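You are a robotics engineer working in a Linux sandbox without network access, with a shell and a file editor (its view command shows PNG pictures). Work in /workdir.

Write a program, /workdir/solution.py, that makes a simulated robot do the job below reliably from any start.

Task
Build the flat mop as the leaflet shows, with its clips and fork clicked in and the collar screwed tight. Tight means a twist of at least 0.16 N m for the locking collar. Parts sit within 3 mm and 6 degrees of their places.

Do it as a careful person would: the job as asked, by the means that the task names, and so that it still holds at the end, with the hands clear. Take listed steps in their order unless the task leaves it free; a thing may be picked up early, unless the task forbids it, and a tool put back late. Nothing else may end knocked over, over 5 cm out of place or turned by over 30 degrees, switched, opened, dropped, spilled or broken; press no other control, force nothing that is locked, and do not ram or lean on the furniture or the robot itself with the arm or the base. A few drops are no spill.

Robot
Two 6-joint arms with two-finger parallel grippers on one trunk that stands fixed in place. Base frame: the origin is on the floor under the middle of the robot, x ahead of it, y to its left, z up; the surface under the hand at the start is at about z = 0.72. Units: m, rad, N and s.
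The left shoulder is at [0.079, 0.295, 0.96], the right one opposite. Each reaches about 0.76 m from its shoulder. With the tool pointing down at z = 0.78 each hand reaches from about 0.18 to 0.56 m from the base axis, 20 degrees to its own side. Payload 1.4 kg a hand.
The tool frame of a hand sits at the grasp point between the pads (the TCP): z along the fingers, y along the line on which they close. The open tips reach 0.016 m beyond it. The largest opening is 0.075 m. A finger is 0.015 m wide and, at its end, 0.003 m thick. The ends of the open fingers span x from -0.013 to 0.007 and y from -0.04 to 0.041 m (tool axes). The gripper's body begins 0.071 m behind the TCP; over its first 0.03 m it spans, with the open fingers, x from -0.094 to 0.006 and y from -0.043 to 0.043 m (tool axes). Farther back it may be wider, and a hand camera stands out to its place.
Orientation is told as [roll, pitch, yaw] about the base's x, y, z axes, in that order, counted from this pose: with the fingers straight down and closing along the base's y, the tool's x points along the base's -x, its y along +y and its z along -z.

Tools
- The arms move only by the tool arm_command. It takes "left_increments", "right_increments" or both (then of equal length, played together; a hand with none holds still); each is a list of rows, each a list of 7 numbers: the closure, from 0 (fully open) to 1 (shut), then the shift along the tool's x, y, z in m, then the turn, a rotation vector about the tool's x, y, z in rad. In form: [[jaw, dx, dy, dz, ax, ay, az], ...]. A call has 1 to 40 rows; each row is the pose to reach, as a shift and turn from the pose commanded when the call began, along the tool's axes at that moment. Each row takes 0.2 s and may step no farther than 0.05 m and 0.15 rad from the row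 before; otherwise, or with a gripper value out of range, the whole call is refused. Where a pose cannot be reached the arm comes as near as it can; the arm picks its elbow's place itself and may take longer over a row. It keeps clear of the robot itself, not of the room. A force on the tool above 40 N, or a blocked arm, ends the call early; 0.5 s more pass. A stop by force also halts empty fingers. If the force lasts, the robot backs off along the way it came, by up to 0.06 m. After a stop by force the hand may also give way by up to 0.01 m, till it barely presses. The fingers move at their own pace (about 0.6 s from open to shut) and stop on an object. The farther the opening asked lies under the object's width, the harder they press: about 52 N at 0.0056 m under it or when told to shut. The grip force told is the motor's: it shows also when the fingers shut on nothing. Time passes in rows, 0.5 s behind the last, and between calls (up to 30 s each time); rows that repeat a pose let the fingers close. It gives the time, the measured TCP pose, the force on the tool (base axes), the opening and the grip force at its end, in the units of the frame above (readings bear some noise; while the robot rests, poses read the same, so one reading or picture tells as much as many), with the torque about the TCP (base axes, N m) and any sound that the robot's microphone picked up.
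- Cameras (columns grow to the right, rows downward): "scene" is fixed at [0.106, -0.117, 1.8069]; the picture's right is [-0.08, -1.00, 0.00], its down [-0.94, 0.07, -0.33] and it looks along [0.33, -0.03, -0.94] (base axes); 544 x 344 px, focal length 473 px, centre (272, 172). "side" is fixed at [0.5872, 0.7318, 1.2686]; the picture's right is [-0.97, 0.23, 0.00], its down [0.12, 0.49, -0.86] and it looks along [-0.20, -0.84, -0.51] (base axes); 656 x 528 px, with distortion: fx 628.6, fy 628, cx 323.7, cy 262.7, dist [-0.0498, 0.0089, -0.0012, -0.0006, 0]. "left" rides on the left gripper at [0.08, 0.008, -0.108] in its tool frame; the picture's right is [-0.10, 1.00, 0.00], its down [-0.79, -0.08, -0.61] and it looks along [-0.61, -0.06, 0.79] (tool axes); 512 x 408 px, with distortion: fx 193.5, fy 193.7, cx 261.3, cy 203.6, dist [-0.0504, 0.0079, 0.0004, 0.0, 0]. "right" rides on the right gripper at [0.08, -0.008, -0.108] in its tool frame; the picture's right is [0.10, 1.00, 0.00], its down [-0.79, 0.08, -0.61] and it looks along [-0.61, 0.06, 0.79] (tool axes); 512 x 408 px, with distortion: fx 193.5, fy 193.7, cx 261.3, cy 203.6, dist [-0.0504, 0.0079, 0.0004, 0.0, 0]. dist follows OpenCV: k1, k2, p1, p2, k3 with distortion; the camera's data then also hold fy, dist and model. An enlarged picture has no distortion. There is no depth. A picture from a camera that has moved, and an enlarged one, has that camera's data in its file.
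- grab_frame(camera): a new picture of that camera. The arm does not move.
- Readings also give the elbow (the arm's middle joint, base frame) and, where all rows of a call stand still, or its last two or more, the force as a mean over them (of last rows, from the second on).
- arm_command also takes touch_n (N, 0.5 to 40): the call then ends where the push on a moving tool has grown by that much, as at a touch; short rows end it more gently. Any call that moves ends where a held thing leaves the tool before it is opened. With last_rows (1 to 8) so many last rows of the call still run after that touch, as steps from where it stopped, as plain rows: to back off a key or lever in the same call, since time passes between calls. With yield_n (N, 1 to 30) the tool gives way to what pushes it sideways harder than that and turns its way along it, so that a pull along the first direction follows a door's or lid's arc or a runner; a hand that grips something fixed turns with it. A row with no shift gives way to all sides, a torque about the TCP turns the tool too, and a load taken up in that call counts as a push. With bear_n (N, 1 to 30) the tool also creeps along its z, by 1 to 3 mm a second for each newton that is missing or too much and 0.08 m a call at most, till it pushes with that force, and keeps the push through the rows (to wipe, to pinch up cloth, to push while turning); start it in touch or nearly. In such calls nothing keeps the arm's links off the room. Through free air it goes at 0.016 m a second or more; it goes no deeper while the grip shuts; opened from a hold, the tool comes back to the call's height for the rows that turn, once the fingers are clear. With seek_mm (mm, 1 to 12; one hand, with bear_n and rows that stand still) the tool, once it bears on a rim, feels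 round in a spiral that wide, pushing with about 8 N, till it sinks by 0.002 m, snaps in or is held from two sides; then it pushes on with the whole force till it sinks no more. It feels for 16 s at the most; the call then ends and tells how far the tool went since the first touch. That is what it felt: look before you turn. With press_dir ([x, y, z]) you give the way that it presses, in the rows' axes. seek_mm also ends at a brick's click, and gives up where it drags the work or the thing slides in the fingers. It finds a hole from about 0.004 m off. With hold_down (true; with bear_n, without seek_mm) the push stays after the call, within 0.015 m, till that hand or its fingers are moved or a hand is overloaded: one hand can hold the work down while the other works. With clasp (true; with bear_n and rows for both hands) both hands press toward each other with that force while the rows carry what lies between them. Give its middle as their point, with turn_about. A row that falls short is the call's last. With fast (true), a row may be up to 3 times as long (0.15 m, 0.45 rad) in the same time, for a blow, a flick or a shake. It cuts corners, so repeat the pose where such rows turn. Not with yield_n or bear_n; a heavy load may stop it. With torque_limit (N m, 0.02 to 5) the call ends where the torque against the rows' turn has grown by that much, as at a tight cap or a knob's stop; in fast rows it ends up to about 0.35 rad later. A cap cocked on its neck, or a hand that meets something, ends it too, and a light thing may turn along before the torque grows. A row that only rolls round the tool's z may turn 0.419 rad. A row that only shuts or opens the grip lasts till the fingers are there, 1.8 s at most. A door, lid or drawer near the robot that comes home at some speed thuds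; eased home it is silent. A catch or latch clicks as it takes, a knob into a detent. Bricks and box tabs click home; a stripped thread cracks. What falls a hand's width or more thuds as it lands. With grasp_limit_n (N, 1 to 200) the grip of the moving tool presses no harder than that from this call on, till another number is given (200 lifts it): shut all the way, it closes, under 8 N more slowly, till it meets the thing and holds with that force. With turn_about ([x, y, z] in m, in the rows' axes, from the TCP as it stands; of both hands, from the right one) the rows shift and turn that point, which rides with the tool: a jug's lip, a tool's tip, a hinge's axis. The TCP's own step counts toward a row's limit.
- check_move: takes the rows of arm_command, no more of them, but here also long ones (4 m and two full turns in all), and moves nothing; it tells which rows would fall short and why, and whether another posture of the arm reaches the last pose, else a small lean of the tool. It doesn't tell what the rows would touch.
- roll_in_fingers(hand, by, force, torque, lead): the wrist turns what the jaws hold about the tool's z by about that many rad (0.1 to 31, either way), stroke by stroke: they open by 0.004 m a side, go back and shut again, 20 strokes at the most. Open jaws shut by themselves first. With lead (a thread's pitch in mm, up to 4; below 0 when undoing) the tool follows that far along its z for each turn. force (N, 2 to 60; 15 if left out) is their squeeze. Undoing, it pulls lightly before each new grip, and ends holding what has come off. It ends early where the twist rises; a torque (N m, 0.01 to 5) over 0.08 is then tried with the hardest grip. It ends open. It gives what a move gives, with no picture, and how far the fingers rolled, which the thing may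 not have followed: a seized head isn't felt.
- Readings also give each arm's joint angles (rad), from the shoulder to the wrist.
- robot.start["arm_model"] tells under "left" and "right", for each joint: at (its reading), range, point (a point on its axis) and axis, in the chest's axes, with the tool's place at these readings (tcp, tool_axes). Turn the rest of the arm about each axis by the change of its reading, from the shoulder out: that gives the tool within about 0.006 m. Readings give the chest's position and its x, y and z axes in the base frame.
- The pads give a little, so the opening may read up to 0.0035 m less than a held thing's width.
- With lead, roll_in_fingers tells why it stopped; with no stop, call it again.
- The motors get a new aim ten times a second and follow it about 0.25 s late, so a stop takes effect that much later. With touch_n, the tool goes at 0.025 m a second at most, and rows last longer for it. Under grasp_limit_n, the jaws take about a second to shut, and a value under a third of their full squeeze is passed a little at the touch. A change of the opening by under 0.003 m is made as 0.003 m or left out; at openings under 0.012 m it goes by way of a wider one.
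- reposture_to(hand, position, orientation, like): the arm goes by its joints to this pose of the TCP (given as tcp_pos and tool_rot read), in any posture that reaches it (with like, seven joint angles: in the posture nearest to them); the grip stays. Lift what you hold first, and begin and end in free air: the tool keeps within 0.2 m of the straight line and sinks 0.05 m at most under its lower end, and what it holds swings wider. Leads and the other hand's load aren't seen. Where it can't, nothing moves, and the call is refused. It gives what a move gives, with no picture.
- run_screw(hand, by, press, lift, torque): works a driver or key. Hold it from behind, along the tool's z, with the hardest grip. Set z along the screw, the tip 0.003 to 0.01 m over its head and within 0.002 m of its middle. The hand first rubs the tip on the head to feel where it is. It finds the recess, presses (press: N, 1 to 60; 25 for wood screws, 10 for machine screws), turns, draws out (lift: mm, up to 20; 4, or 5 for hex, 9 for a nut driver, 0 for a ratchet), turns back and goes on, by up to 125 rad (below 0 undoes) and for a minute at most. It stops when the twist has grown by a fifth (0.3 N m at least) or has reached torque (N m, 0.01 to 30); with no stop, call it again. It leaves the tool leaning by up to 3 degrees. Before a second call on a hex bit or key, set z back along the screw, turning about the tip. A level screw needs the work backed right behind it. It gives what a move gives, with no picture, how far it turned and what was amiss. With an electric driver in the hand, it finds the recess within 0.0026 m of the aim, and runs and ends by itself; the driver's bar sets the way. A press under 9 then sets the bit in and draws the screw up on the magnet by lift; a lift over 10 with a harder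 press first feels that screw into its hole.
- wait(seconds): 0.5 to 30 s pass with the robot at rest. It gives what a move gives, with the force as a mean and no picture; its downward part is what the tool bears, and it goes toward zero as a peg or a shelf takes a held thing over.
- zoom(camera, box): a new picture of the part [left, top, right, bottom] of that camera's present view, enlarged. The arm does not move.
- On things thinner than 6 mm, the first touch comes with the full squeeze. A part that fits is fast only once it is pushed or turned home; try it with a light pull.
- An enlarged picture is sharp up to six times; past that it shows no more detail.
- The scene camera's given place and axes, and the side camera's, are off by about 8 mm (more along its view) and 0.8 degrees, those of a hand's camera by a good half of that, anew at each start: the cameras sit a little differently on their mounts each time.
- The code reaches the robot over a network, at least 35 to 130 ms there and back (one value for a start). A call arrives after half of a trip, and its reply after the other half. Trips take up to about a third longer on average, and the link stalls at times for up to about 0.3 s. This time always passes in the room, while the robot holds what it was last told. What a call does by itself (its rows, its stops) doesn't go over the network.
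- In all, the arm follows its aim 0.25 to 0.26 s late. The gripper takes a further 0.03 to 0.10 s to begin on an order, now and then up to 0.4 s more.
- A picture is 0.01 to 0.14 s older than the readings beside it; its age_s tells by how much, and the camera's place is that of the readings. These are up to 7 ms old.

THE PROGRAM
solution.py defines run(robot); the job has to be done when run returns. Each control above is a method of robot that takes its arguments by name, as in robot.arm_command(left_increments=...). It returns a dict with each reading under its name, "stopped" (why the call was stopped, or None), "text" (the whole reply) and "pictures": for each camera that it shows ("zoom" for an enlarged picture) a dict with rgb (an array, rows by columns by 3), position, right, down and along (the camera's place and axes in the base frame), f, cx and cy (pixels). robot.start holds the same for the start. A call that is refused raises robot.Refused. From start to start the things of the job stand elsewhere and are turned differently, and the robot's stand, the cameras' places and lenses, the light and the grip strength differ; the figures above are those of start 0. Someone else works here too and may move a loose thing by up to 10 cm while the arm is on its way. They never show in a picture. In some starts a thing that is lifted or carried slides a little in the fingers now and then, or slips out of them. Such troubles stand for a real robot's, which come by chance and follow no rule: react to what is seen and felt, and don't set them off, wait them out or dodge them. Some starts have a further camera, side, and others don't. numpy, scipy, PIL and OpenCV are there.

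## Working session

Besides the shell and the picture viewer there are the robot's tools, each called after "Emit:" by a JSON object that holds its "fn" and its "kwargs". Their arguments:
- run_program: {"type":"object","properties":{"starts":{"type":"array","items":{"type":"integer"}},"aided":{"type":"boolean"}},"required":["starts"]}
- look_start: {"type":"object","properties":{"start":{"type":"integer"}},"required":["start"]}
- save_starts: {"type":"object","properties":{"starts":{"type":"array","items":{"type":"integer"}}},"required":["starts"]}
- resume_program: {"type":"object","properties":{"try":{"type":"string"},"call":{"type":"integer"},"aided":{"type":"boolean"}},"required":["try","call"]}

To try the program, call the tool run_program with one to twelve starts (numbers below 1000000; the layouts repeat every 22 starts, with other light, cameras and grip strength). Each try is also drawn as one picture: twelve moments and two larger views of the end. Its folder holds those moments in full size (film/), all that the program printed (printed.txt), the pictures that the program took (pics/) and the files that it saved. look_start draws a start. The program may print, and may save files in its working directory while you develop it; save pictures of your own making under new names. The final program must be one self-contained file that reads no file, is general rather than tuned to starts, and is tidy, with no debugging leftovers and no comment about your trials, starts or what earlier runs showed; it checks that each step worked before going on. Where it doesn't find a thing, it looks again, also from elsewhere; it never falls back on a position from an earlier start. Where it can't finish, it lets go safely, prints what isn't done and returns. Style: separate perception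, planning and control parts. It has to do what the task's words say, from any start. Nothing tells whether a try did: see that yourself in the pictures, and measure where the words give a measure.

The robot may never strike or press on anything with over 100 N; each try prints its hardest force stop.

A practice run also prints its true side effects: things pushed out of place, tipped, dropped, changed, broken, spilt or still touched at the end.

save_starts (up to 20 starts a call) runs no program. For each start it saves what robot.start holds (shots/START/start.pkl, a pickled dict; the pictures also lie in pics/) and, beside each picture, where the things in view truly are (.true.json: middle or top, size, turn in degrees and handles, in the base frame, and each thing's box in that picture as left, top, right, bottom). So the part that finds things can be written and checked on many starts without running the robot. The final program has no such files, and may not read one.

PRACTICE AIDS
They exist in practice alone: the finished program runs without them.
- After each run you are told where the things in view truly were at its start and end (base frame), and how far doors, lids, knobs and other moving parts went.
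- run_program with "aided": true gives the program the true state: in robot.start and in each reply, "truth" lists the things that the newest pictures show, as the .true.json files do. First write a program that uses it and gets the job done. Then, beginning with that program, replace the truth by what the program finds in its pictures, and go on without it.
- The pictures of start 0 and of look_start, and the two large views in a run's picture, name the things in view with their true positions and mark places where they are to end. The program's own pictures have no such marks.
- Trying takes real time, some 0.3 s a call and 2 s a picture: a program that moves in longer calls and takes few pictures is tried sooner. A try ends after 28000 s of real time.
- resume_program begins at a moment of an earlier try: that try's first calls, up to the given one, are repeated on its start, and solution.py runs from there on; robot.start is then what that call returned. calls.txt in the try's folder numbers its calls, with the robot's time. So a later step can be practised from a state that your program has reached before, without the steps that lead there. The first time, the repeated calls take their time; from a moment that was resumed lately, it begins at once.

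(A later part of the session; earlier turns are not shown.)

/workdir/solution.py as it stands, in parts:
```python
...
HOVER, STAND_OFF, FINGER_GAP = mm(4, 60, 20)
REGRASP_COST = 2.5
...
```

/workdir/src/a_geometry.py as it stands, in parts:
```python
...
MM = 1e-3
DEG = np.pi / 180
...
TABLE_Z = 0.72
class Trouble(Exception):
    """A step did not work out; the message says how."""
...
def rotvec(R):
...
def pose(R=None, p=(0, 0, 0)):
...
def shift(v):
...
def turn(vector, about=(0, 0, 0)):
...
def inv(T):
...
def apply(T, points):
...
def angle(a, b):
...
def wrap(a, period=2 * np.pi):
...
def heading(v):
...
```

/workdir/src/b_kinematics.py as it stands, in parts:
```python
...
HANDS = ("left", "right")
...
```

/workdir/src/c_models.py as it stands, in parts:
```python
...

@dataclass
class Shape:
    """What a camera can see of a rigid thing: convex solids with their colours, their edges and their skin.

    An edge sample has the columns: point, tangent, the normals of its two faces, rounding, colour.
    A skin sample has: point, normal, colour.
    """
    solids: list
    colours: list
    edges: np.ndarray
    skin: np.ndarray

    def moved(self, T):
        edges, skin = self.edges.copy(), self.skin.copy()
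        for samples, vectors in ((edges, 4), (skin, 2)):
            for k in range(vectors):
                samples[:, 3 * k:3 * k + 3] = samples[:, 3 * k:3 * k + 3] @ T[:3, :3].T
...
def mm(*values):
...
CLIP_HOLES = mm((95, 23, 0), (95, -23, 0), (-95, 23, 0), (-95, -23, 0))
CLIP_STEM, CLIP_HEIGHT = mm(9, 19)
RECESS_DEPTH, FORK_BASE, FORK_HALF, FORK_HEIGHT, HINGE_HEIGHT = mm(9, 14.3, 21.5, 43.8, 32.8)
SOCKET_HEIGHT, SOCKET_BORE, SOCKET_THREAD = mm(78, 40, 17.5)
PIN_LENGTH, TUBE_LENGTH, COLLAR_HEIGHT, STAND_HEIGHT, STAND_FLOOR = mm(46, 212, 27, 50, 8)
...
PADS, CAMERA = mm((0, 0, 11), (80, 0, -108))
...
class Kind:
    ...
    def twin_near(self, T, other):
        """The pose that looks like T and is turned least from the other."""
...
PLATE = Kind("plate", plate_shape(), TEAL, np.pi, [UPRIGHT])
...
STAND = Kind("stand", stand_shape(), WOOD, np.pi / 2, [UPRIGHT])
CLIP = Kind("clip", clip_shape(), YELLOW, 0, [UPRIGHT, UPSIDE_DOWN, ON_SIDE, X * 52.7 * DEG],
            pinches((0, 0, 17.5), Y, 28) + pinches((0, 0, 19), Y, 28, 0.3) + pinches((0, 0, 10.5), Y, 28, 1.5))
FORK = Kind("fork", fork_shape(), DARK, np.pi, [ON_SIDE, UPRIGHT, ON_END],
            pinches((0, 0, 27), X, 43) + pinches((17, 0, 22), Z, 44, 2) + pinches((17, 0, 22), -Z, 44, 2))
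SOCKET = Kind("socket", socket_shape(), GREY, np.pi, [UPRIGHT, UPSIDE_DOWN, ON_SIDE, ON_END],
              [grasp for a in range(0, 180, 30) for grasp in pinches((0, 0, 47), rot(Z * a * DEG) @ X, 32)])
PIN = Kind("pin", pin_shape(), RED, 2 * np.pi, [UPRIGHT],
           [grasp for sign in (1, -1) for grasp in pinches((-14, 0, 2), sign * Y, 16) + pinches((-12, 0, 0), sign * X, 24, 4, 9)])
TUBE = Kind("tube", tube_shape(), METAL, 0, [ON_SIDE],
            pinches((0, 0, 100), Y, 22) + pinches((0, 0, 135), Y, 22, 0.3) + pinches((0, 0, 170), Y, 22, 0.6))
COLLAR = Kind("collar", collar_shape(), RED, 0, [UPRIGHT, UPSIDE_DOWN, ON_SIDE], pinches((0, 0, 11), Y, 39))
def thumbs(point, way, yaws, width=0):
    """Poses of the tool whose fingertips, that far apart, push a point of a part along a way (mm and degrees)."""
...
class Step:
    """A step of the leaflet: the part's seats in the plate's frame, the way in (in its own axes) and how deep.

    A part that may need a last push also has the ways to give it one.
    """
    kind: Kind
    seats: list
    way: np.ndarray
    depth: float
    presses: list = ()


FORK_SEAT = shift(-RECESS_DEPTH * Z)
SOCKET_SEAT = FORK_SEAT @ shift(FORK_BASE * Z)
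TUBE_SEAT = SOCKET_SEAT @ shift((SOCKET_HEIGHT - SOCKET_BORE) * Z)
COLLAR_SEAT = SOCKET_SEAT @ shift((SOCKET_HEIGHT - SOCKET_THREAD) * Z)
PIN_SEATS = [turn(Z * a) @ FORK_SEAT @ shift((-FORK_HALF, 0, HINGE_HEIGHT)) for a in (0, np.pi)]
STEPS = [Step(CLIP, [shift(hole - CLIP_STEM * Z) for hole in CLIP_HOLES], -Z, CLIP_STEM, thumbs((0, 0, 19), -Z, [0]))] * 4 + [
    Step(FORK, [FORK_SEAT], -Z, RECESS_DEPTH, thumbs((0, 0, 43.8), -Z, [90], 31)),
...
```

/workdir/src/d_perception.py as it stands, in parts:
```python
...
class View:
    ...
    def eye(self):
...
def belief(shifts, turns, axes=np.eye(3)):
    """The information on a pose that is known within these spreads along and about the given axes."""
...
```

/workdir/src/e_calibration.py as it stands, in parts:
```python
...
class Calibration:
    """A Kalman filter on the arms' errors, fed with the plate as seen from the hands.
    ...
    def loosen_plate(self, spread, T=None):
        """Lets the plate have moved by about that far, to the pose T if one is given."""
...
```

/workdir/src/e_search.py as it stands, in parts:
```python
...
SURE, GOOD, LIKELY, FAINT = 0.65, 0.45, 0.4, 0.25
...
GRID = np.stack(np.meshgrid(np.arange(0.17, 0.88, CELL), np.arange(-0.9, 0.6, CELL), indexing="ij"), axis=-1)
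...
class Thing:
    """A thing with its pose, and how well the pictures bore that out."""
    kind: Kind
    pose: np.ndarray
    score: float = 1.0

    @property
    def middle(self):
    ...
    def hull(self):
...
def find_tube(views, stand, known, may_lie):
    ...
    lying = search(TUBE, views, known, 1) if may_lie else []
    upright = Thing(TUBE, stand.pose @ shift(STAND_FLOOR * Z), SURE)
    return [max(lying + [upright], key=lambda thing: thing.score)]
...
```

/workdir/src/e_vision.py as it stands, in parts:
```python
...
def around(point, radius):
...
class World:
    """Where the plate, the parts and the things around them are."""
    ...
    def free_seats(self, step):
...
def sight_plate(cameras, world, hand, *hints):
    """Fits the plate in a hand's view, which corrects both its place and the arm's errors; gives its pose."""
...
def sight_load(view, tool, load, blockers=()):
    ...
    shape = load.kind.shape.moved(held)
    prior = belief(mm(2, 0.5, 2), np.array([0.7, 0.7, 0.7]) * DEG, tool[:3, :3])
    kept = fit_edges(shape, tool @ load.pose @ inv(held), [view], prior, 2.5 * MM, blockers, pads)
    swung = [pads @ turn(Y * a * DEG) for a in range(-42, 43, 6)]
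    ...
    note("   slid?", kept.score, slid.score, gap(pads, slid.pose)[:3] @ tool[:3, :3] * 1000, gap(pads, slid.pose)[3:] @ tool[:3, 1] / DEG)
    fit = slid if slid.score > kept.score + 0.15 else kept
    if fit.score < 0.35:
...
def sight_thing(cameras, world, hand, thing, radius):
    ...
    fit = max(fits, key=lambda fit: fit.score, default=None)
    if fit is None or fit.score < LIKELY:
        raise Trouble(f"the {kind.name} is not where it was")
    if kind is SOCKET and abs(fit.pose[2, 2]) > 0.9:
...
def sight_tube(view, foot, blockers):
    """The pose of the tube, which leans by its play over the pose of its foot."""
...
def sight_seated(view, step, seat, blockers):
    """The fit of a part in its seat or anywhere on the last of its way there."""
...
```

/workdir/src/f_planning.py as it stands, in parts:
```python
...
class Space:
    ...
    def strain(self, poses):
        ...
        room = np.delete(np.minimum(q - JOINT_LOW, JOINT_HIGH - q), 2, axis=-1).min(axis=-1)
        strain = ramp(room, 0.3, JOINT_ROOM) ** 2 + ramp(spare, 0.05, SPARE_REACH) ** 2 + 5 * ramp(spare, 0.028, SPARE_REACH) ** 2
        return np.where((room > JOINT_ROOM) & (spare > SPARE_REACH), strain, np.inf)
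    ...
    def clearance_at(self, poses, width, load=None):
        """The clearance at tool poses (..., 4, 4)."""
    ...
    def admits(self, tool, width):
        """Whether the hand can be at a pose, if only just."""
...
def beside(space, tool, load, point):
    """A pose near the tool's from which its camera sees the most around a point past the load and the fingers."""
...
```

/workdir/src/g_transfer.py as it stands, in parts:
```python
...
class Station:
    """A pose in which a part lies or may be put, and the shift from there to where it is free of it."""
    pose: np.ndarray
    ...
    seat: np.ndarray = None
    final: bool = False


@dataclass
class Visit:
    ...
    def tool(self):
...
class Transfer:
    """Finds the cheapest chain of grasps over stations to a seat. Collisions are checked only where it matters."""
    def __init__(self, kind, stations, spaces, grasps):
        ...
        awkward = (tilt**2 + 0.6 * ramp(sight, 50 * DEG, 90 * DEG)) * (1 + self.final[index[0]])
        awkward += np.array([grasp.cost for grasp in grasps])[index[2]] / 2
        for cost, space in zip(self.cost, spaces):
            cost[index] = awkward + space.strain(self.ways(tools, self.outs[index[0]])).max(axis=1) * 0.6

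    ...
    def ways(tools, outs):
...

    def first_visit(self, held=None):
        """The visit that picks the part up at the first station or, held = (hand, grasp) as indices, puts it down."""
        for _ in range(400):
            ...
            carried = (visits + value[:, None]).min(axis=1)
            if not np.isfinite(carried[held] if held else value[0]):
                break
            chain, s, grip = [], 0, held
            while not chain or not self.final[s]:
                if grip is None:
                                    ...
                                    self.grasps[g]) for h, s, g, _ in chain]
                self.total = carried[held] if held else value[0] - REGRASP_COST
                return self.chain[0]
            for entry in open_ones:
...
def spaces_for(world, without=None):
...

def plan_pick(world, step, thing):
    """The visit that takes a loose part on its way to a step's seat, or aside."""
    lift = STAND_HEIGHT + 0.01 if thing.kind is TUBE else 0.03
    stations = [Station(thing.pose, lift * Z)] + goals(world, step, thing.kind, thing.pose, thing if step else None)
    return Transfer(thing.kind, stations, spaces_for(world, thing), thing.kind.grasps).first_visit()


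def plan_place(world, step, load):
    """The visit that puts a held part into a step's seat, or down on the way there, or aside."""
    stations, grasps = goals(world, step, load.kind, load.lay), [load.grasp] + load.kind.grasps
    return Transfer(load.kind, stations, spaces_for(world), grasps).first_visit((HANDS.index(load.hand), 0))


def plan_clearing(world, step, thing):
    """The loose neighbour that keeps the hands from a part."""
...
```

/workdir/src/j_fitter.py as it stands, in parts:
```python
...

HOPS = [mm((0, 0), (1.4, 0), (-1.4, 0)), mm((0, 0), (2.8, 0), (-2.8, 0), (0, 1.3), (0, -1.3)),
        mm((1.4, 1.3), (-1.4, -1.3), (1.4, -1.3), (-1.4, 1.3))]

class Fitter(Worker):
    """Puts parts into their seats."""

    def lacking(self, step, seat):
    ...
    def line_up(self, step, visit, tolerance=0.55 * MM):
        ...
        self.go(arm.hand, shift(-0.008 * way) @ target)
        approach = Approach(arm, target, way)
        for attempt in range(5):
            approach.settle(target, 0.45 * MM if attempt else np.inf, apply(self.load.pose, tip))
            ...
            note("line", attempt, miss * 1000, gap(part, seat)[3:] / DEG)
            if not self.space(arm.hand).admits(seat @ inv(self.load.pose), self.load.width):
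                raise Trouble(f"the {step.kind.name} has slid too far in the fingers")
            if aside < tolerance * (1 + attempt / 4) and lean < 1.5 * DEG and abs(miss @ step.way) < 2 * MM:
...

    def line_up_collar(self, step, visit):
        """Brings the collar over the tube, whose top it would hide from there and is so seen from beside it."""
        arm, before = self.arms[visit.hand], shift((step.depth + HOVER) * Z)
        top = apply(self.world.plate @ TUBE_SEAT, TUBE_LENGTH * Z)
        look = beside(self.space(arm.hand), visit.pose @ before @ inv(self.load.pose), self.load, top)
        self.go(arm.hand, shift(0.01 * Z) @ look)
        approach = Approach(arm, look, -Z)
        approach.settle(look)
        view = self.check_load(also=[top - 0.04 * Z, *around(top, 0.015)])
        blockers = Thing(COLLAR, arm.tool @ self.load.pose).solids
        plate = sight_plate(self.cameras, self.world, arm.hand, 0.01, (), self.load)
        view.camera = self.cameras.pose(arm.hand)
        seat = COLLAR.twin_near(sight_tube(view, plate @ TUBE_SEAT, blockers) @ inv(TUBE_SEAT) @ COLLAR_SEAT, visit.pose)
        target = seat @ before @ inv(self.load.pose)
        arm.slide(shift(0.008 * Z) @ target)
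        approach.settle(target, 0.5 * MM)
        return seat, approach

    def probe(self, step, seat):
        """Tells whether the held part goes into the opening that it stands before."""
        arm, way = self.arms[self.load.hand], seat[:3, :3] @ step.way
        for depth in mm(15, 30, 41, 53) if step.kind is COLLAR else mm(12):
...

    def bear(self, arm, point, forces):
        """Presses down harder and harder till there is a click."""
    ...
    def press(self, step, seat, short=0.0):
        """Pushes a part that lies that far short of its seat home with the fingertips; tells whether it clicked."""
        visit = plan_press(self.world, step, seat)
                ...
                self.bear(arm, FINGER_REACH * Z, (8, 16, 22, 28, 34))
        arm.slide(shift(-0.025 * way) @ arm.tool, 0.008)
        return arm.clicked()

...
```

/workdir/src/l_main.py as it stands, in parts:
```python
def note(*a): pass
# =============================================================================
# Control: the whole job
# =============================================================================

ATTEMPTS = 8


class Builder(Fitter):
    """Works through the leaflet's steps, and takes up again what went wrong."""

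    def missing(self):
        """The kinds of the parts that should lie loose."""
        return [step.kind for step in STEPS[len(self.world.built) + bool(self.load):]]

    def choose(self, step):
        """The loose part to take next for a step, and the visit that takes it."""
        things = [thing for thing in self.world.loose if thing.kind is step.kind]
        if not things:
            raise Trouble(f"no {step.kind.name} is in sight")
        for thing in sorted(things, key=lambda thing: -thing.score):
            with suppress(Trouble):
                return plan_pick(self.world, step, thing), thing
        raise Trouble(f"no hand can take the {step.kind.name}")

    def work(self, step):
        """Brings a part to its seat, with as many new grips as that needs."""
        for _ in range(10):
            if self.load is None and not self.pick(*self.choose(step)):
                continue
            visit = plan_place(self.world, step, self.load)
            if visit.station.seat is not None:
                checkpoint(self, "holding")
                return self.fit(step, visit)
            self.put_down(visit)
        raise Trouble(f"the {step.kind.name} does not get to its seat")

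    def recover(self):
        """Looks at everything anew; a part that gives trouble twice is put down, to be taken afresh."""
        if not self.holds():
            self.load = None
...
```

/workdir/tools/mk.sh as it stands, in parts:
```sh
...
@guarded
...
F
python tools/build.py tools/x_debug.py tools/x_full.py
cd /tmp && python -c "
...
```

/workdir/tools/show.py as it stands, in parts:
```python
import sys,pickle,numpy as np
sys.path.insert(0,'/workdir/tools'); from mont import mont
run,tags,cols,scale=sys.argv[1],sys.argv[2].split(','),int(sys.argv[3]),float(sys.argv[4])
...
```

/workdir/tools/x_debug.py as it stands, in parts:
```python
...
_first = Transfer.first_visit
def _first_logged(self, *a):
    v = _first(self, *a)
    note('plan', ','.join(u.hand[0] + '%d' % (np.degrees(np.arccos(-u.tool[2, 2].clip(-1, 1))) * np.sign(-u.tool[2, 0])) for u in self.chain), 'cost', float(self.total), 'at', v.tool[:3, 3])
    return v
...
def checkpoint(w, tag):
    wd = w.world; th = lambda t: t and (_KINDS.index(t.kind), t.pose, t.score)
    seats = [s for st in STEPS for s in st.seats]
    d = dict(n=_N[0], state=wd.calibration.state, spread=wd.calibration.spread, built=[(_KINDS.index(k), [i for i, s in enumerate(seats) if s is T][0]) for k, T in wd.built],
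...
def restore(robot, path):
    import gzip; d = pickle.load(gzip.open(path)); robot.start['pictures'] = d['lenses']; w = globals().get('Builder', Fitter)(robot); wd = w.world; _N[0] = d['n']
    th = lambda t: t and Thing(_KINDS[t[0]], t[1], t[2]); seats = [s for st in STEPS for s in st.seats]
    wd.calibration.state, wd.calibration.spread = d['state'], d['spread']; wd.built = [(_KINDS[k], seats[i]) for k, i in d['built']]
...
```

```bash
cd /workdir && cat > /tmp/e3.py <<'E'
import sys; sys.path.insert(0,'/workdir/tools')
from ed import *
sub('c_models','''(in its own axes) and how deep.

    A part that may need a last push also has the ways to give it one.
    """''','''(in its own axes) and how deep.

    The part counts as in if it is seen no more than the slack short of its seat. One that may need a last push
    also has the ways to give it one.
    """''')
sub('c_models','''    depth: float
    presses''','''    depth: float
    slack: float
    presses''')
s=open('/workdir/src/c_models.py').read()
s=s[:s.index('STEPS = [')]+'''CLIP_SEATS = [shift(hole - CLIP_STEM * Z) for hole in CLIP_HOLES]
STEPS = [*[Step(CLIP, CLIP_SEATS, -Z, CLIP_STEM, 2 * MM, thumbs((0, 0, 19), -Z, [0]))] * 4,
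         Step(FORK, [FORK_SEAT], -Z, RECESS_DEPTH, 1.5 * MM, thumbs((0, 0, 43.8), -Z, [90], 31)),
         Step(SOCKET, [SOCKET_SEAT], -Z, FORK_HEIGHT - FORK_BASE, 3.3 * MM),
         Step(PIN, PIN_SEATS, X, PIN_LENGTH, 2.8 * MM, thumbs((-23.8, 0, -3), X, range(0, 360, 15))),
         Step(TUBE, [TUBE_SEAT], -Z, SOCKET_BORE, 8 * MM),
         Step(COLLAR, [COLLAR_SEAT], -Z, TUBE_SEAT[2, 3] + TUBE_LENGTH - COLLAR_SEAT[2, 3], 25 * MM)]
'''
open('/workdir/src/c_models.py','w').write(s)
sub('e_search','''    """A thing with its pose, and how well the pictures bore that out."""
    kind: Kind
    pose: np.ndarray
    score: float = 1.0
''','''    """A thing with its pose, how well the pictures bore that out, and the shift that frees it of where it is."""
    kind: Kind
    pose: np.ndarray
    score: float = 1.0
    out: np.ndarray = field(default_factory=lambda: 0.03 * Z)
''')
sub('e_search','shift(STAND_FLOOR * Z), SURE)','shift(STAND_FLOOR * Z), SURE, (STAND_HEIGHT + 0.01) * Z)')
sub('g_transfer','''    lift = STAND_HEIGHT + 0.01 if thing.kind is TUBE else 0.03
    stations = [Station(thing.pose, lift * Z)]''','''    stations = [Station(thing.pose, thing.out)]''')
sub('tools/x_debug.py','t.pose, t.score)\n','t.pose, t.score, t.out)\n')
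sub('tools/x_debug.py',"Thing(_KINDS[t[0]], t[1], t[2]); seats","Thing(_KINDS[t[0]], *t[1:], *([0.06 * Z] * (len(t) == 3 and _KINDS[t[0]] is TUBE))); seats")

sub('j_fitter','''class Fitter(Worker):
    """Puts parts into their seats."""
''','''@dataclass
class Fitting:
    """A part that has been let go in its seat: whether it clicked, and whether it has been found to be home."""
    step: Step
    visit: Visit
    clicked: bool
    secured: bool = False


class Fitter(Worker):
    """Puts parts into their seats."""

    def __init__(self, robot):
        super().__init__(robot)
        self.last = None
''')
sub('j_fitter','''        approach = Approach(arm, target, way)
        for attempt''','''        approach, planned = Approach(arm, target, way), self.load.gripped
        for attempt''')
sub('j_fitter','''            if not self.space(arm.hand).admits(seat @ inv(self.load.pose), self.load.width):
''','''            home = step.kind.twin_near(self.world.plate @ visit.station.seat, part) @ inv(self.load.pose)
            if self.load.gripped is not planned and not self.space(arm.hand).admits(home, self.load.width):
''')
define('j_fitter','line_up_collar','''
    def line_up_collar(self, step, visit):
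        """Brings the collar over the tube, whose top it would hide from there and is so seen from beside it."""
        arm, before = self.arms[visit.hand], shift((step.depth + HOVER) * Z)
        top = apply(self.world.plate @ TUBE_SEAT, TUBE_LENGTH * Z)
        look = beside(self.space(arm.hand), visit.pose @ before @ inv(self.load.pose), self.load, top)
        self.go(arm.hand, shift(0.01 * Z) @ look)
        approach = Approach(arm, look, -Z)
        approach.settle(look)
        view = self.check_load(also=[top - 0.04 * Z, *around(top, 0.015)])
        plate = self.world.plate
        with suppress(Trouble):
            plate = sight_plate(self.cameras, self.world, arm.hand, 0.01, (), self.load)
        view.camera = self.cameras.pose(arm.hand)
        tube = sight_tube(view, plate @ TUBE_SEAT, Thing(COLLAR, arm.tool @ self.load.pose).solids)
        seat = COLLAR.twin_near(tube @ inv(TUBE_SEAT) @ COLLAR_SEAT, visit.pose)
        target = seat @ before @ inv(self.load.pose)
        arm.slide(shift(0.008 * Z) @ target)
        approach.settle(target, 0.5 * MM)
        return seat, approach
''',4)
sub('e_vision','''    if fit is None or fit.score < LIKELY:
        raise Trouble("the tube is not seen''','''    if fit is None or fit.score < LIKELY or angle(fit.pose[:3, 2], Z) > 5 * DEG:
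        raise Trouble("the tube is not seen''')
sub('j_fitter','''    def bear(self''','''    def lower_socket(self, step, seat):
        """Lowers the socket to the fork's floor, past the low walls on which it may land."""
        arm = self.arms[self.load.hand]
        start, lacks = arm.tool, []
        for aside in mm(0, 2.5, -2.5, 4.5, -4.5, 0):
            if lacks:
                arm.slide(shift(aside * seat[:3, 1]) @ start, 0.003)
            self.advance(step, seat, step.depth + 2 * MM)
            arm.exert(-5 * Z, apply(arm.tool, PADS))
            lacks.append(self.lacking(step, seat))
            note("LACK", aside * 1000, lacks[-1] * 1000, arm.push)
            arm.relax()
            if lacks[-1] < max(2.3 * MM, lacks[0] - 3.5 * MM):
                break

    def bear(self''')
define('j_fitter','insert','''
    def push_in(self, step, seat):
        """Takes the held part from the opening to the end of its way."""
        arm, way = self.arms[self.load.hand], seat[:3, :3] @ step.way
        if step.kind is SOCKET:
            return self.lower_socket(step, seat)
        if self.lacking(step, seat) > 2 * MM:
            self.advance(step, seat, *((step.depth - 0.02, 0.005) if step.kind is COLLAR else (step.depth + 2 * MM,)))
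        note("LACK", self.lacking(step, seat) * 1000, arm.push)
        if step.kind in SNAPPING:
            return self.bear(arm, PADS, (9, 14, 18))
        arm.exert((2 if step.kind is PIN else 5) * way, apply(arm.tool, PADS))
        note("LACK", self.lacking(step, seat) * 1000, arm.push, arm.heard)
        arm.relax()

    def insert(self, step, visit):
        """Takes the held part to its seat, pushes it in and lets it go."""
        arm = self.arms[visit.hand]
        arm.heard = []
        seat = self.enter(step, visit)
        try:
            self.push_in(step, seat)
        except Trouble as trouble:
            print(f"While the {step.kind.name} went in, {trouble}.")
            arm.relax()
        self.world.built.append((step.kind, visit.station.seat))
        self.last = Fitting(step, visit, step.kind in SNAPPING and arm.clicked())
        self.let_go()
''',4)
sub('j_fitter','HOPS = [','SNAPPING = CLIP, FORK\nHOPS = [')
define('j_fitter','inspect','''
    def inspect(self, step, seat, hand=None, looks=3):
        """A fitted part's pose in its seat's frame, as a hand sees it from where it is or from elsewhere; or None."""
        world = self.world
        for _ in range(looks):
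            hand = hand or self.look_at(apply(world.plate @ seat, step.kind.middle), (0.16, 0.2, 0.25, 0.3, 0.36, 0.45))
            world.calibration.loosen_plate(3 * MM)
            plate = sight_plate(self.cameras, world, hand, 0.02)
            corners = apply(plate @ seat, step.kind.hull.corners)
            view = self.cameras.look(hand, np.vstack([around(corner, 0.012) for corner in corners]))
            others = [Thing(kind, plate @ at) for kind, at in [(PLATE, np.eye(4))] + world.built if at is not seat]
            blockers = [solid for thing in others + world.loose + [world.stand] for solid in thing.solids]
            fit = sight_seated(view, step, plate @ seat, blockers)
            _seated(view, step, plate @ seat, fit, blockers)
            if fit.score > 0.35:
                return inv(plate @ seat) @ fit.pose
            hand = None
        return None
''',4)
define('j_fitter','fit','''
    def finish(self, fitting, off):
        """Gives a part that lies so in its seat what it still needs; gives the hand that did it, or None."""
        step, visit = fitting.step, fitting.visit
        short = -off[:3, 3] @ step.way
        if step.kind in SNAPPING and not fitting.clicked:
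            hand, fitting.clicked = self.press(step, visit.station.seat, max(short, 0))
            return hand
        if step.kind is PIN and (short > 1.8 * MM or abs(wrap(rotvec(off[:3, :3])[0], np.pi / 2)) > 4 * DEG):
            if short > 1.8 * MM:
                self.press(step, visit.station.seat, short)
            self.square_pin(visit)
            return visit.hand
        return None

    def secure(self, hand=None):
        """Sees to it that the part fitted last is home. One that can't be got there counts as loose again."""
        fitting = self.last
        step, seat = fitting.step, fitting.visit.station.seat
        for attempt in range(4):
            off = self.inspect(step, seat, hand, 1 if fitting.clicked else 3)
            hand = off is not None and attempt < 3 and self.finish(fitting, off)
            if not hand:
                break
        fitting.secured = fitting.clicked or off is not None and -off[:3, 3] @ step.way < step.slack
        if not fitting.secured:
            self.world.built.pop()
            self.last, T = None, self.world.plate @ seat
            if off is None:
                raise Trouble(f"the {step.kind.name} is not in its seat")
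            out = -(step.depth + off[:3, 3] @ step.way + 0.01) * T[:3, :3] @ step.way
            self.world.loose.append(Thing(step.kind, T @ off, out=out))
''',4)
sub('j_fitter','''home with the fingertips; tells whether it clicked."""''','''home with the fingertips; gives the hand and if it clicked."""''')
sub('j_fitter','''        arm.slide(shift(-0.025 * way) @ arm.tool, 0.008)
        return arm.clicked()''','''        arm.slide(shift(-0.025 * way) @ arm.tool, 0.008)
        return arm.hand, arm.clicked()''')
sub('e_vision','''    prior = belief(mm(2, 0.5, 2), np.array([0.7, 0.7, 0.7]) * DEG, tool[:3, :3])
''','''    prior = belief(mm(1.5, 0.5, 1.5), 0.5 * DEG, tool[:3, :3])
''')
sub('e_vision','kept.score + 0.15 else kept','kept.score + (0.25 if load.kind is COLLAR else 0.15) else kept')

open('/workdir/src/l_main.py','w').write('''def note(*a): pass
# =============================================================================
# Control: the whole job
# =============================================================================

MOST_TROUBLES = 10


class Builder(Fitter):
    """Works through the leaflet's steps, and takes up again what went wrong."""

    def __init__(self, robot):
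        super().__init__(robot)
        self.awake = self.tight = self.done = False

    def missing(self):
        """The kinds of the parts that should lie loose."""
        kinds = [step.kind for step in STEPS[len(self.world.built):]]
        if self.load:
            kinds.remove(self.load.kind)
        return kinds

    @staticmethod
    def purpose(step, kind, T):
        """The step, if a part that lies so is to be taken for it. A socket that has fallen is first stood up."""
        return step if kind is step.kind and (kind is not SOCKET or T[2, 2] > 0.9) else None

    def choose(self, step):
        """The visit that takes the next part for a step, or else one that is in its way; and that part."""
        world = self.world
        things = sorted((thing for thing in world.loose if thing.kind is step.kind), key=lambda thing: -thing.score)
        if not things:
            raise Trouble(f"no {step.kind.name} is in sight")
        for closely, thing in itertools.product((False, True), things):
            if closely:
                self.examine(thing)
            with suppress(Trouble):
                return plan_pick(world, self.purpose(step, thing.kind, thing.pose), thing), thing
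        other = plan_clearing(world, self.purpose(step, things[0].kind, things[0].pose), things[0])
        return plan_pick(world, None, other), other

    def bring(self, step):
        """Brings a part to its seat, with as many new grips as that needs."""
        for _ in range(12):
            if self.load is None and not self.pick(*self.choose(step)):
                continue
            visit = plan_place(self.world, self.purpose(step, self.load.kind, self.load.lay), self.load)
            if visit.station.seat is not None:
                checkpoint(self, "holding")
                self.insert(step, visit)
                return self.secure(visit.hand)
            self.put_down(visit)
        raise Trouble(f"the {step.kind.name} does not get to its seat")

    def proceed(self):
        """Does the next thing that is due."""
        if not self.awake:
            self.wake()
            self.awake = True
            self.survey(self.missing())
        elif self.last and not self.last.secured:
            self.secure()
        elif len(self.world.built) < len(STEPS):
            checkpoint(self, f"step {len(self.world.built)}")
            self.bring(STEPS[len(self.world.built)])
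        elif not self.tight:
            checkpoint(self, "screw")
            Screwing(self).run()
            self.tight = True
        else:
            self.review()
            self.park(*HANDS)
            self.done = True

    def review(self):
        """Makes sure that the collar is down and that the pin has stayed in."""
        off = self.inspect(STEPS[-1], COLLAR_SEAT)
        if off is None or off[2, 3] > 3.5 * MM:
            self.tight = False
            raise Trouble("the collar is not down")

    def recover(self):
        """Looks at everything anew; a part that gives trouble twice is put down, to be taken afresh."""
        if not self.holds():
            self.load = None
        if not self.awake:
            return
        self.survey(self.missing(), None)
        if self.last and self.last.step.kind is SOCKET:
            self.last.secured = False
        if self.load:
            self.load.troubles += 1
            if self.load.troubles > 1 and self.load.kind is not TUBE:
                self.put_down(plan_place(self.world, None, self.load))

    def build(self):
        troubles, troubled = [], False
        while not self.done:
            try:
                if troubled:
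                    self.recover()
                troubled = False
                self.proceed()
            except Trouble as trouble:
                print(f"Trouble: {trouble}.")
                note("TROUBLE", trouble)
                checkpoint(self, "trouble")
                troubled = True
                troubles.append(len(self.world.built))
                if troubles.count(troubles[-1]) >= MOST_TROUBLES:
                    return self.give_up()

    def give_up(self):
        """Puts down what a hand holds, parks the arms and tells what is not done."""
        if self.holds():
            with suppress(Trouble):
                self.put_down(plan_place(self.world, None, self.load))
        for hand in HANDS:
            with suppress(Trouble):
                self.park(hand)
        left = [f"fit the {step.kind.name}" for step in STEPS[len(self.world.built):]]
        print("Not done:", ", ".join(left + ["tighten the collar"]))


def run(robot):
    Builder(robot).build()
''')
E
python /tmp/e3.py && cat > tools/p1.py <<'E'
from D import *
import sys
def world_from(n):
    th=[]
    for f in glob.glob(f'/workdir/shots/{n}/pics/*.true.json'):
        for t in json.load(open(f))['things']:
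            if t['name'] in KN and not any(np.allclose(t['centre'],u['centre']) and t['name']==u['name'] for u in th): th.append(t)
    c=Calibration(); w=World(c)
    for t in th:
        k=KN[t['name']]; T=tpose(t)
        if k is PIN: T=turn(Z*np.pi,t['centre'])@T
        if k is PLATE: c.loosen_plate(0,T)
        elif k is STAND: w.stand=Thing(k,T)
        else: w.loose.append(Thing(k,T,out=(0.06 if k is TUBE else 0.03)*Z))
    if not w.stand:
        tb=[t for t in w.loose if t.kind is TUBE]
        w.stand=Thing(STAND,shift((*tb[0].pose[:2,3],TABLE_Z)) if tb else shift((0.4,-0.5,TABLE_Z)))
    w.bare=(GRID[...,0]>0.2)&(GRID[...,0]<0.63)&(GRID[...,1]>-0.55)&(GRID[...,1]<0.25); w.wall=-0.62
    return w
LAST=[]
_fv=Transfer.first_visit
def fv(self,*a):
    r=_fv(self,*a); LAST[:]=[self]; return r
Transfer.first_visit=fv
def chain():
    tr=LAST[0]; out=[]
    for v in tr.chain:
        sp=min(tr.spaces[0].calibration.posture(v.hand,T)[1] for T in Transfer.ways(v.tool[None],v.station.out[None])[0])
        out.append(v.hand[0]+'%d'%(np.degrees(np.arccos(-v.tool[2,2].clip(-1,1)))*np.sign(-v.tool[2,0]))+('!%d'%(sp*1000) if sp<0.022 else ''))
    return ','.join(out)
if __name__=='__main__':
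  for n in map(int,sys.argv[1:]):
    w=world_from(n); o=[]; t0=time.time()
    for st in STEPS:
        ths=[t for t in w.loose if t.kind is st.kind]
        if not ths: w.built.append((st.kind,w.free_seats(st)[0])); o.append('?'); continue
        th=ths[0]
        try:
            plan_pick(w,st,th); seat=LAST[0].chain[-1].station.seat; o.append(st.kind.name[:2]+':'+chain())
        except Trouble:
            seat=w.free_seats(st)[0]
            try: b=plan_clearing(w,st,th); c=chain(); plan_pick(w,None,b); o.append('CLEAR '+b.kind.name+':'+chain()+' '+c)
            except Trouble: o.append(st.kind.name.upper())
        w.loose.remove(th); w.built.append((st.kind,seat))
    print(n,'%.0fs'%(time.time()-t0),*o,flush=True)
E
(tools/py tools/p1.py 0 1 2 3 4 5 6 7 8 9 > /tmp/a.txt 2>&1 & tools/py tools/p1.py 10 11 12 13 14 15 16 17 18 19 > /tmp/b.txt 2>&1; wait; cat /tmp/a.txt /tmp/b.txt)
```

```text
0 7s cl:l0,l0 cl:r45,r45 cl:l-22,l-22 cl:l0,l0,r0,r0 fo:l-37,l52 so:r37,r37 pi:l22,l22 tu:r-22,r-22 co:r0,r0,r-48,r-48
1 9s cl:r11,r11 cl:l0,l0 cl:r29,r29 cl:r22,r22 fo:l-14,l-14,l-41,l48 so:r0,r0 pi:r0,r0 tu:r-22,r-22 co:r-3,r-3,r-48,r-48
2 7s cl:l0,l0 cl:r-11,r-11 cl:l-15,l-15 cl:l33,l33 fo:l52!17,l52,l-37,l52 so:r0,r0 pi:l-3,l-3 tu:r-22,r-22 co:r-3,r-3,r-48,r-48
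3 8s cl:l0,l0 cl:l-3,l-3 cl:l-7,l-7 cl:l29,l29 fo:l45,l-45,r0,r0 so:r37,r37 pi:r11,r11 tu:r-22,r-22 co:r41,r41,r-48,r-48
4 9s cl:r-3,r-3 cl:l0,l0 cl:l52!19,l52 cl:r29,r29 fo:r0,r0,l45,l-44,l0,l0 so:r0,r0 pi:r0!20,r0 tu:r-22,r-22 co:r-11,r-11,r-48,r-48
5 6s cl:l0,l0 cl:l-15,l-15 cl:l33,l33 cl:l33,l33 fo:l0,l0,l-41,l48 so:r29,r29 pi:r22!19,r22 tu:r-22,r-22 co:r0,r0,r-48,r-48
6 6s cl:l-7,l-7 cl:l0,l0 cl:l29,l29 cl:r0,r0 fo:l0,l0,l45,l-45,r7,r7 so:r29,r29 pi:r29,r29 tu:r-22,r-22 co:r-7,r-7,r-48,r-48
7 6s cl:l0,l0 cl:l41,l41 cl:l0,l0 cl:l26,l26 fo:l-29,l60 so:r0,r0 pi:r0,r0 tu:r-22,r-22 co:r15,r15,r-48,r-48
8 12s cl:l0,l0 cl:r0,r0 cl:l-7,l-7 cl:r0,r0 FORK so:r33,r33 pi:r33,r33,r0,r0 tu:r-22,r-22 co:r-3,r-3,r-48,r-48
9 11s cl:r0,r0 cl:r0,r0 cl:r22,r22 cl:r0,r0 fo:r48,r-41,r0,r0 so:r0,r0 pi:r15,r15 tu:r-22,r-22 co:r-15,r-15,r-48,r-48
10 6s cl:l-22,l-22 cl:r-3,r-3 cl:r29,r29 cl:l52!11,l52 fo:l0,l0,r52,r-37 so:r0,r0 PIN tu:r-22,r-22 co:r-3,r-3,r-48,r-48
11 4s cl:r-15,r-15 cl:l22,l22 cl:r-15,r-15 cl:l52,l52 fo:l37,l37,r52,r-37 so:r0,r0 pi:r0,r0 tu:r-22,r-22 co:r0,r0,r-48,r-48
12 10s cl:l-22,l-22 cl:l0,l0 cl:l52!21,l52 cl:l0,l0 fo:l-37,l52,l-3,l-3 so:r22,r22 pi:r22,r22 tu:r-26,r-26 co:r-22,r-22,r-48,r-48
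13 13s cl:l-3,l-3 cl:r-11,r-11 cl:r33,r33 cl:r0,r0 fo:r0,r0,r-41,r48 so:r15,r15 pi:r29,r29,r0,r0 tu:r-22,r-22 co:r0,r0,r-48,r-48
14 8s cl:r0,r0 cl:r26,r26 cl:r-11,r-11 cl:r52,r52 fo:l52,l-37 so:r15,r15 pi:r3,r3 tu:r-22,r-22 co:r-11,r-11,r-48,r-48
15 11s cl:r0,r0 cl:r-3,r-3 cl:r0,r0 cl:r41,r41 fo:l45,l-45,r0,r0 so:r0,r0 pi:r0,r0 tu:r-22,r-22 co:r48,r48,r-48,r-48
16 11s cl:l0,l0 cl:l-7,l-7 cl:l0,l0,r0,r0 cl:r33,r33 fo:r45,r-44,r3,r3 so:r0,r0 pi:l41,l41,r0,r0 tu:r-22,r-22 co:r41,r41,r-48,r-48
17 7s cl:l-11,l-11 cl:l0,l0 cl:l33,l33 cl:l0,l0 fo:r45,r-44,r0,r0 so:r15,r15 pi:r48!7,r48 tu:r-45!20,r-45 co:r22,r22,r-48!17,r-48
18 8s cl:l29,l29 cl:l-18,l-18 cl:l29,l29 cl:l33,l33 fo:l11,l11,l48,l-41 so:l15,l15 pi:l11,l11 tu:r-22,r-22 co:l45,l45,r0,r0,r-48,r-48
19 6s cl:l0,l0 cl:l41,l41 cl:r-15,r-15 cl:l26,l26 fo:l52,l-37 so:r45,r45 pi:r15,r15,r0,r0 tu:r-22,r-22 co:r0,r0,r-48,r-48
```

```bash
cd /workdir && cat > /tmp/t.py <<'E'
from p1 import *
def upto(n,k):
    w=world_from(n)
    for st in STEPS[:k]:
        ths=[t for t in w.loose if t.kind is st.kind]
        if ths: w.loose.remove(ths[0])
        w.built.append((st.kind,w.free_seats(st)[0]))
    return w,STEPS[k],[t for t in w.loose if t.kind is STEPS[k].kind][0]
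for n,k in ((8,4),(10,6),(17,6)):
    w,st,th=upto(n,k)
    print(n,'plate',w.plate[:2,3],round(np.degrees(heading(w.plate[:3,0]))),th.kind.name,th.middle,'axes',th.pose[:3,0],th.pose[:3,2],[(t.kind.name,t.middle[:2]) for t in w.loose if t is not th])
    S=[Station(th.pose,th.out)]+goals(w,st,th.kind,th.pose,th)
    tr=Transfer(th.kind,S,spaces_for(w,th),th.kind.grasps)
    for s in [0]+list(np.flatnonzero(tr.final)):
      for h in (0,1):
        v,g=np.nonzero(np.isfinite(tr.cost[h,s])); T=tr.parts[s,v]@tr.holds[g]
        if len(T):
            cl=np.array([tr.spaces[h].clearance_at(t,tr.grasps[k].width+FINGER_GAP) for t,k in zip(T,g)])
            o=np.argsort(-cl)[:4]
            print('  station',s,HANDS[h],len(T),[(int(g[i]),round(cl[i]*1000,1),round(np.degrees(np.arccos(-T[i,2,2]))*np.sign(-T[i,2,0])),round(tr.cost[h,s,v[i],g[i]],1)) for i in o])
E
tools/py /tmp/t.py 2>&1 | sed 's/np.float64//g; s/array//g'
```

```text
8 plate [ 0.458 -0.11 ] -90 fork [0.651 0.039 0.736] axes [ 0.276 -0.961  0.   ] [-0.961 -0.276  0.   ] [('socket', ([0.581, 0.   ])), ('pin', ([ 0.658, -0.214])), ('tube', ([ 0.444, -0.36 ])), ('collar', ([ 0.574, -0.237]))]
  station 0 left 2 [(59, (-13.1), 49, (2.6)), (58, (-14.5), 52, (1.7))]
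  station 0 right 2 [(59, (-13.1), 49, (2.7)), (58, (-14.5), 52, (1.6))]
  station 1 left 10 [(41, (11.0), 26, (3.0)), (40, (10.8), 30, (1.5)), (39, (10.6), 34, (1.3)), (38, (10.5), 38, (1.5))]
  station 1 right 19 [(48, (13.0), 0, (0.0)), (49, (12.7), -4, (0.3)), (47, (12.6), 4, (0.0)), (50, (12.4), -7, (3.5))]
10 plate [ 0.434 -0.162] 30 pin [ 0.716 -0.194  0.728] axes [ 0.927 -0.375  0.   ] [0. 0. 1.] [('tube', ([ 0.549, -0.399])), ('collar', ([ 0.31 , -0.406]))]
  station 0 right 3 [(36, (-6.5), 45, (2.3)), (34, (-7.4), 52, (1.4)), (35, (-8.7), 49, (1.4))]
  station 1 left 11 [(127, (-3.1), 64, (5.7)), (128, (-4.0), 60, (5.4)), (129, (-5.4), 56, (5.1)), (130, (-6.7), 52, (4.8))]
  station 1 right 71 [(32, (7.6), 60, (6.3)), (33, (7.6), 56, (3.6)), (34, (7.5), 52, (2.9)), (35, (7.4), 49, (2.4))]
  station 2 left 10 [(319, (-3.1), 64, (5.7)), (320, (-4.0), 60, (5.4)), (321, (-5.4), 56, (5.1)), (322, (-6.7), 52, (4.8))]
  station 2 right 64 [(238, (8.5), 7, (0.1)), (239, (8.4), 4, (0.4)), (240, (8.1), 0, (3.5)), (237, (7.3), 11, (0.1))]
17 plate [ 0.355 -0.061] -108 pin [0.651 0.089 0.728] axes [0.682 0.731 0.   ] [0. 0. 1.] [('tube', ([ 0.604, -0.179])), ('collar', ([ 0.333, -0.279]))]
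  station 0 left 6 [(135, (8.1), 34, (3.8)), (134, (7.6), 38, (2.9)), (133, (7.2), 41, (2.9)), (132, (6.7), 45, (3.1))]
  station 0 right 2 [(35, (2.3), 49, (4.4)), (34, (-1.0), 52, (2.2))]
  station 1 left 56 [(240, (8.1), 0, (0.5)), (241, (7.8), -4, (0.4)), (32, (7.6), 60, (3.4)), (33, (7.6), 56, (3.1))]
  station 1 right 59 [(238, (8.5), 8, (0.0)), (239, (8.4), 4, (0.0)), (240, (8.1), 0, (0.0)), (241, (7.8), -4, (0.2))]
  station 2 left 32 [(238, (8.5), 8, (3.0)), (237, (7.3), 11, (0.9)), (236, (5.9), 15, (0.3)), (235, (4.2), 19, (0.3))]
  station 2 right 59 [(35, (7.4), 49, (2.4)), (36, (7.3), 45, (2.1)), (37, (7.3), 41, (1.8)), (38, (7.2), 38, (1.5))]
```

```bash
cd /workdir && cat > /tmp/e4.py <<'E'
import sys; sys.path.insert(0,'/workdir/tools')
from ed import *
sub('g_transfer','''and the shift from there to where it is free of it."""''','''the shift that frees it from there, and what a visit costs extra."""''')
sub('g_transfer','''    final: bool = False
''','''    final: bool = False
    cost: float = 0.0
''')
sub('g_transfer','''[index[2]] / 2
''','''[index[2]] / 2
        awkward += np.array([station.cost for station in stations])[index[0]]
''')
sub('g_transfer','''    def first_visit(self, held=None):
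        """The visit that picks the part up at the first station or, held = (hand, grasp) as indices, puts it down."""''','''    def first_visit(self, starts=1, held=None):
        """The visit that picks the part up at one of the first stations or, given (hand, grasp) as indices, puts it down."""''')
sub('g_transfer','''            if not np.isfinite(carried[held] if held else value[0]):
                break
            chain, s, grip = [], 0, held
''','''            chain, s, grip = [], value[:starts].argmin(), held
            self.total = carried[held] if held else value[s] - REGRASP_COST
            if not np.isfinite(self.total):
                break
''')
sub('g_transfer','''                self.total = carried[held] if held else value[0] - REGRASP_COST
''','')
sub('g_transfer','first_visit((HANDS.index(load.hand), 0))','first_visit(held=(HANDS.index(load.hand), 0))')
define('g_transfer','plan_pick','''
def plan_pick(world, step, thing):
    """The visit that takes a loose part on its way to a step's seat, or aside.

    Where there is no other way, the fingers come crooked to a part with flat sides, which turns as they close.
    """
    kind, starts = thing.kind, [Station(thing.pose, thing.out)]
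    if kind in (FORK, PIN) and thing.hull.low[2] < TABLE_Z + 4 * MM:
        pivot = apply(thing.pose @ kind.grasps[0].tool, PADS)
        starts += [Station(turn(Z * a * DEG, pivot) @ thing.pose, thing.out, cost=2 + abs(a) / 10)
                   for a in (-33, -22, -11, 11, 22, 33)]
    stations = starts + goals(world, step, kind, thing.pose, thing if step else None)
    return Transfer(kind, stations, spaces_for(world, thing), kind.grasps).first_visit(len(starts))
''')
sub('tools/x_debug.py','''def _first_logged(self, *a):
    v = _first(self, *a)''','''def _first_logged(self, *a, **k):
    v = _first(self, *a, **k)''')
sub('tools/x_debug.py',"'at', v.tool[:3, 3])","'at', v.tool[:3, 3], 'crooked' * (v.station.cost > 0), 'spare %.0f' % (1000 * self.spaces[0].calibration.posture(v.hand, v.tool)[1]))")
sub('tools/p1.py','''def fv(self,*a):
    r=_fv(self,*a)''','''def fv(self,*a,**k):
    r=_fv(self,*a,**k)''')
sub('tools/p1.py',"if sp<0.022 else ''))","if sp<0.022 else '')+('~%.0f'%(v.station.cost*10-20) if v.station.cost else ''))")
E
python /tmp/e4.py; (tools/py tools/p1.py 2 4 5 8 > /tmp/a.txt 2>&1 & tools/py tools/p1.py 10 16 17 > /tmp/b.txt 2>&1; wait; cat /tmp/a.txt /tmp/b.txt)
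```

```text
2 7s cl:l0,l0 cl:r-11,r-11 cl:l-15,l-15 cl:l33,l33 fo:l52!17,l52,l-37,l52 so:r0,r0 pi:l-3,l-3 tu:r-22,r-22 co:r-3,r-3,r-48,r-48
4 8s cl:r-3,r-3 cl:l0,l0 cl:l52!19,l52 cl:r29,r29 fo:r0,r0,l45,l-44,l0,l0 so:r0,r0 pi:r0!20,r0 tu:r-22,r-22 co:r-11,r-11,r-48,r-48
5 6s cl:l0,l0 cl:l-15,l-15 cl:l33,l33 cl:l33,l33 fo:l0,l0,l-41,l48 so:r29,r29 pi:r22!19,r22 tu:r-22,r-22 co:r0,r0,r-48,r-48
8 12s cl:l0,l0 cl:r0,r0 cl:l-7,l-7 cl:r0,r0 fo:l48~11,l48,l-41,l48 so:r33,r33 pi:r33,r33,r0,r0 tu:r-22,r-22 co:r-3,r-3,r-48,r-48
10 6s cl:l-22,l-22 cl:r-3,r-3 cl:r29,r29 cl:l52!11,l52 fo:l0,l0,r52,r-37 so:r0,r0 pi:r41!16~11,r41 tu:r-22,r-22 co:r-3,r-3,r-48,r-48
16 12s cl:l0,l0 cl:l-7,l-7 cl:l0,l0,r0,r0 cl:r33,r33 fo:r45,r-44,r3,r3 so:r0,r0 pi:l41,l41,r0,r0 tu:r-22,r-22 co:r41,r41,r-48,r-48
17 8s cl:l-11,l-11 cl:l0,l0 cl:l33,l33 cl:l0,l0 fo:r45,r-44,r0,r0 so:r15,r15 pi:r48!7,r48 tu:r-45!20,r-45 co:r22,r22,r-48!17,r-48
```

```bash
cd /workdir && sed -i 's/+ 5 \* ramp(spare, 0.028, SPARE_REACH) \*\* 2/+ 10 * ramp(spare, 0.026, SPARE_REACH) ** 2/' src/f_planning.py && tools/py tools/p1.py 17 && tools/mk.sh && python -m pyflakes solution.py 2>/dev/null | head
```

```text
17 7s cl:l-11,l-11 cl:l0,l0 cl:l33,l33 cl:l0,l0 fo:r45,r-44,r0,r0 so:r15,r15 pi:l48~22,l48 tu:r-45!20,r-45 co:r22,r22,r-48!17,r-48
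```

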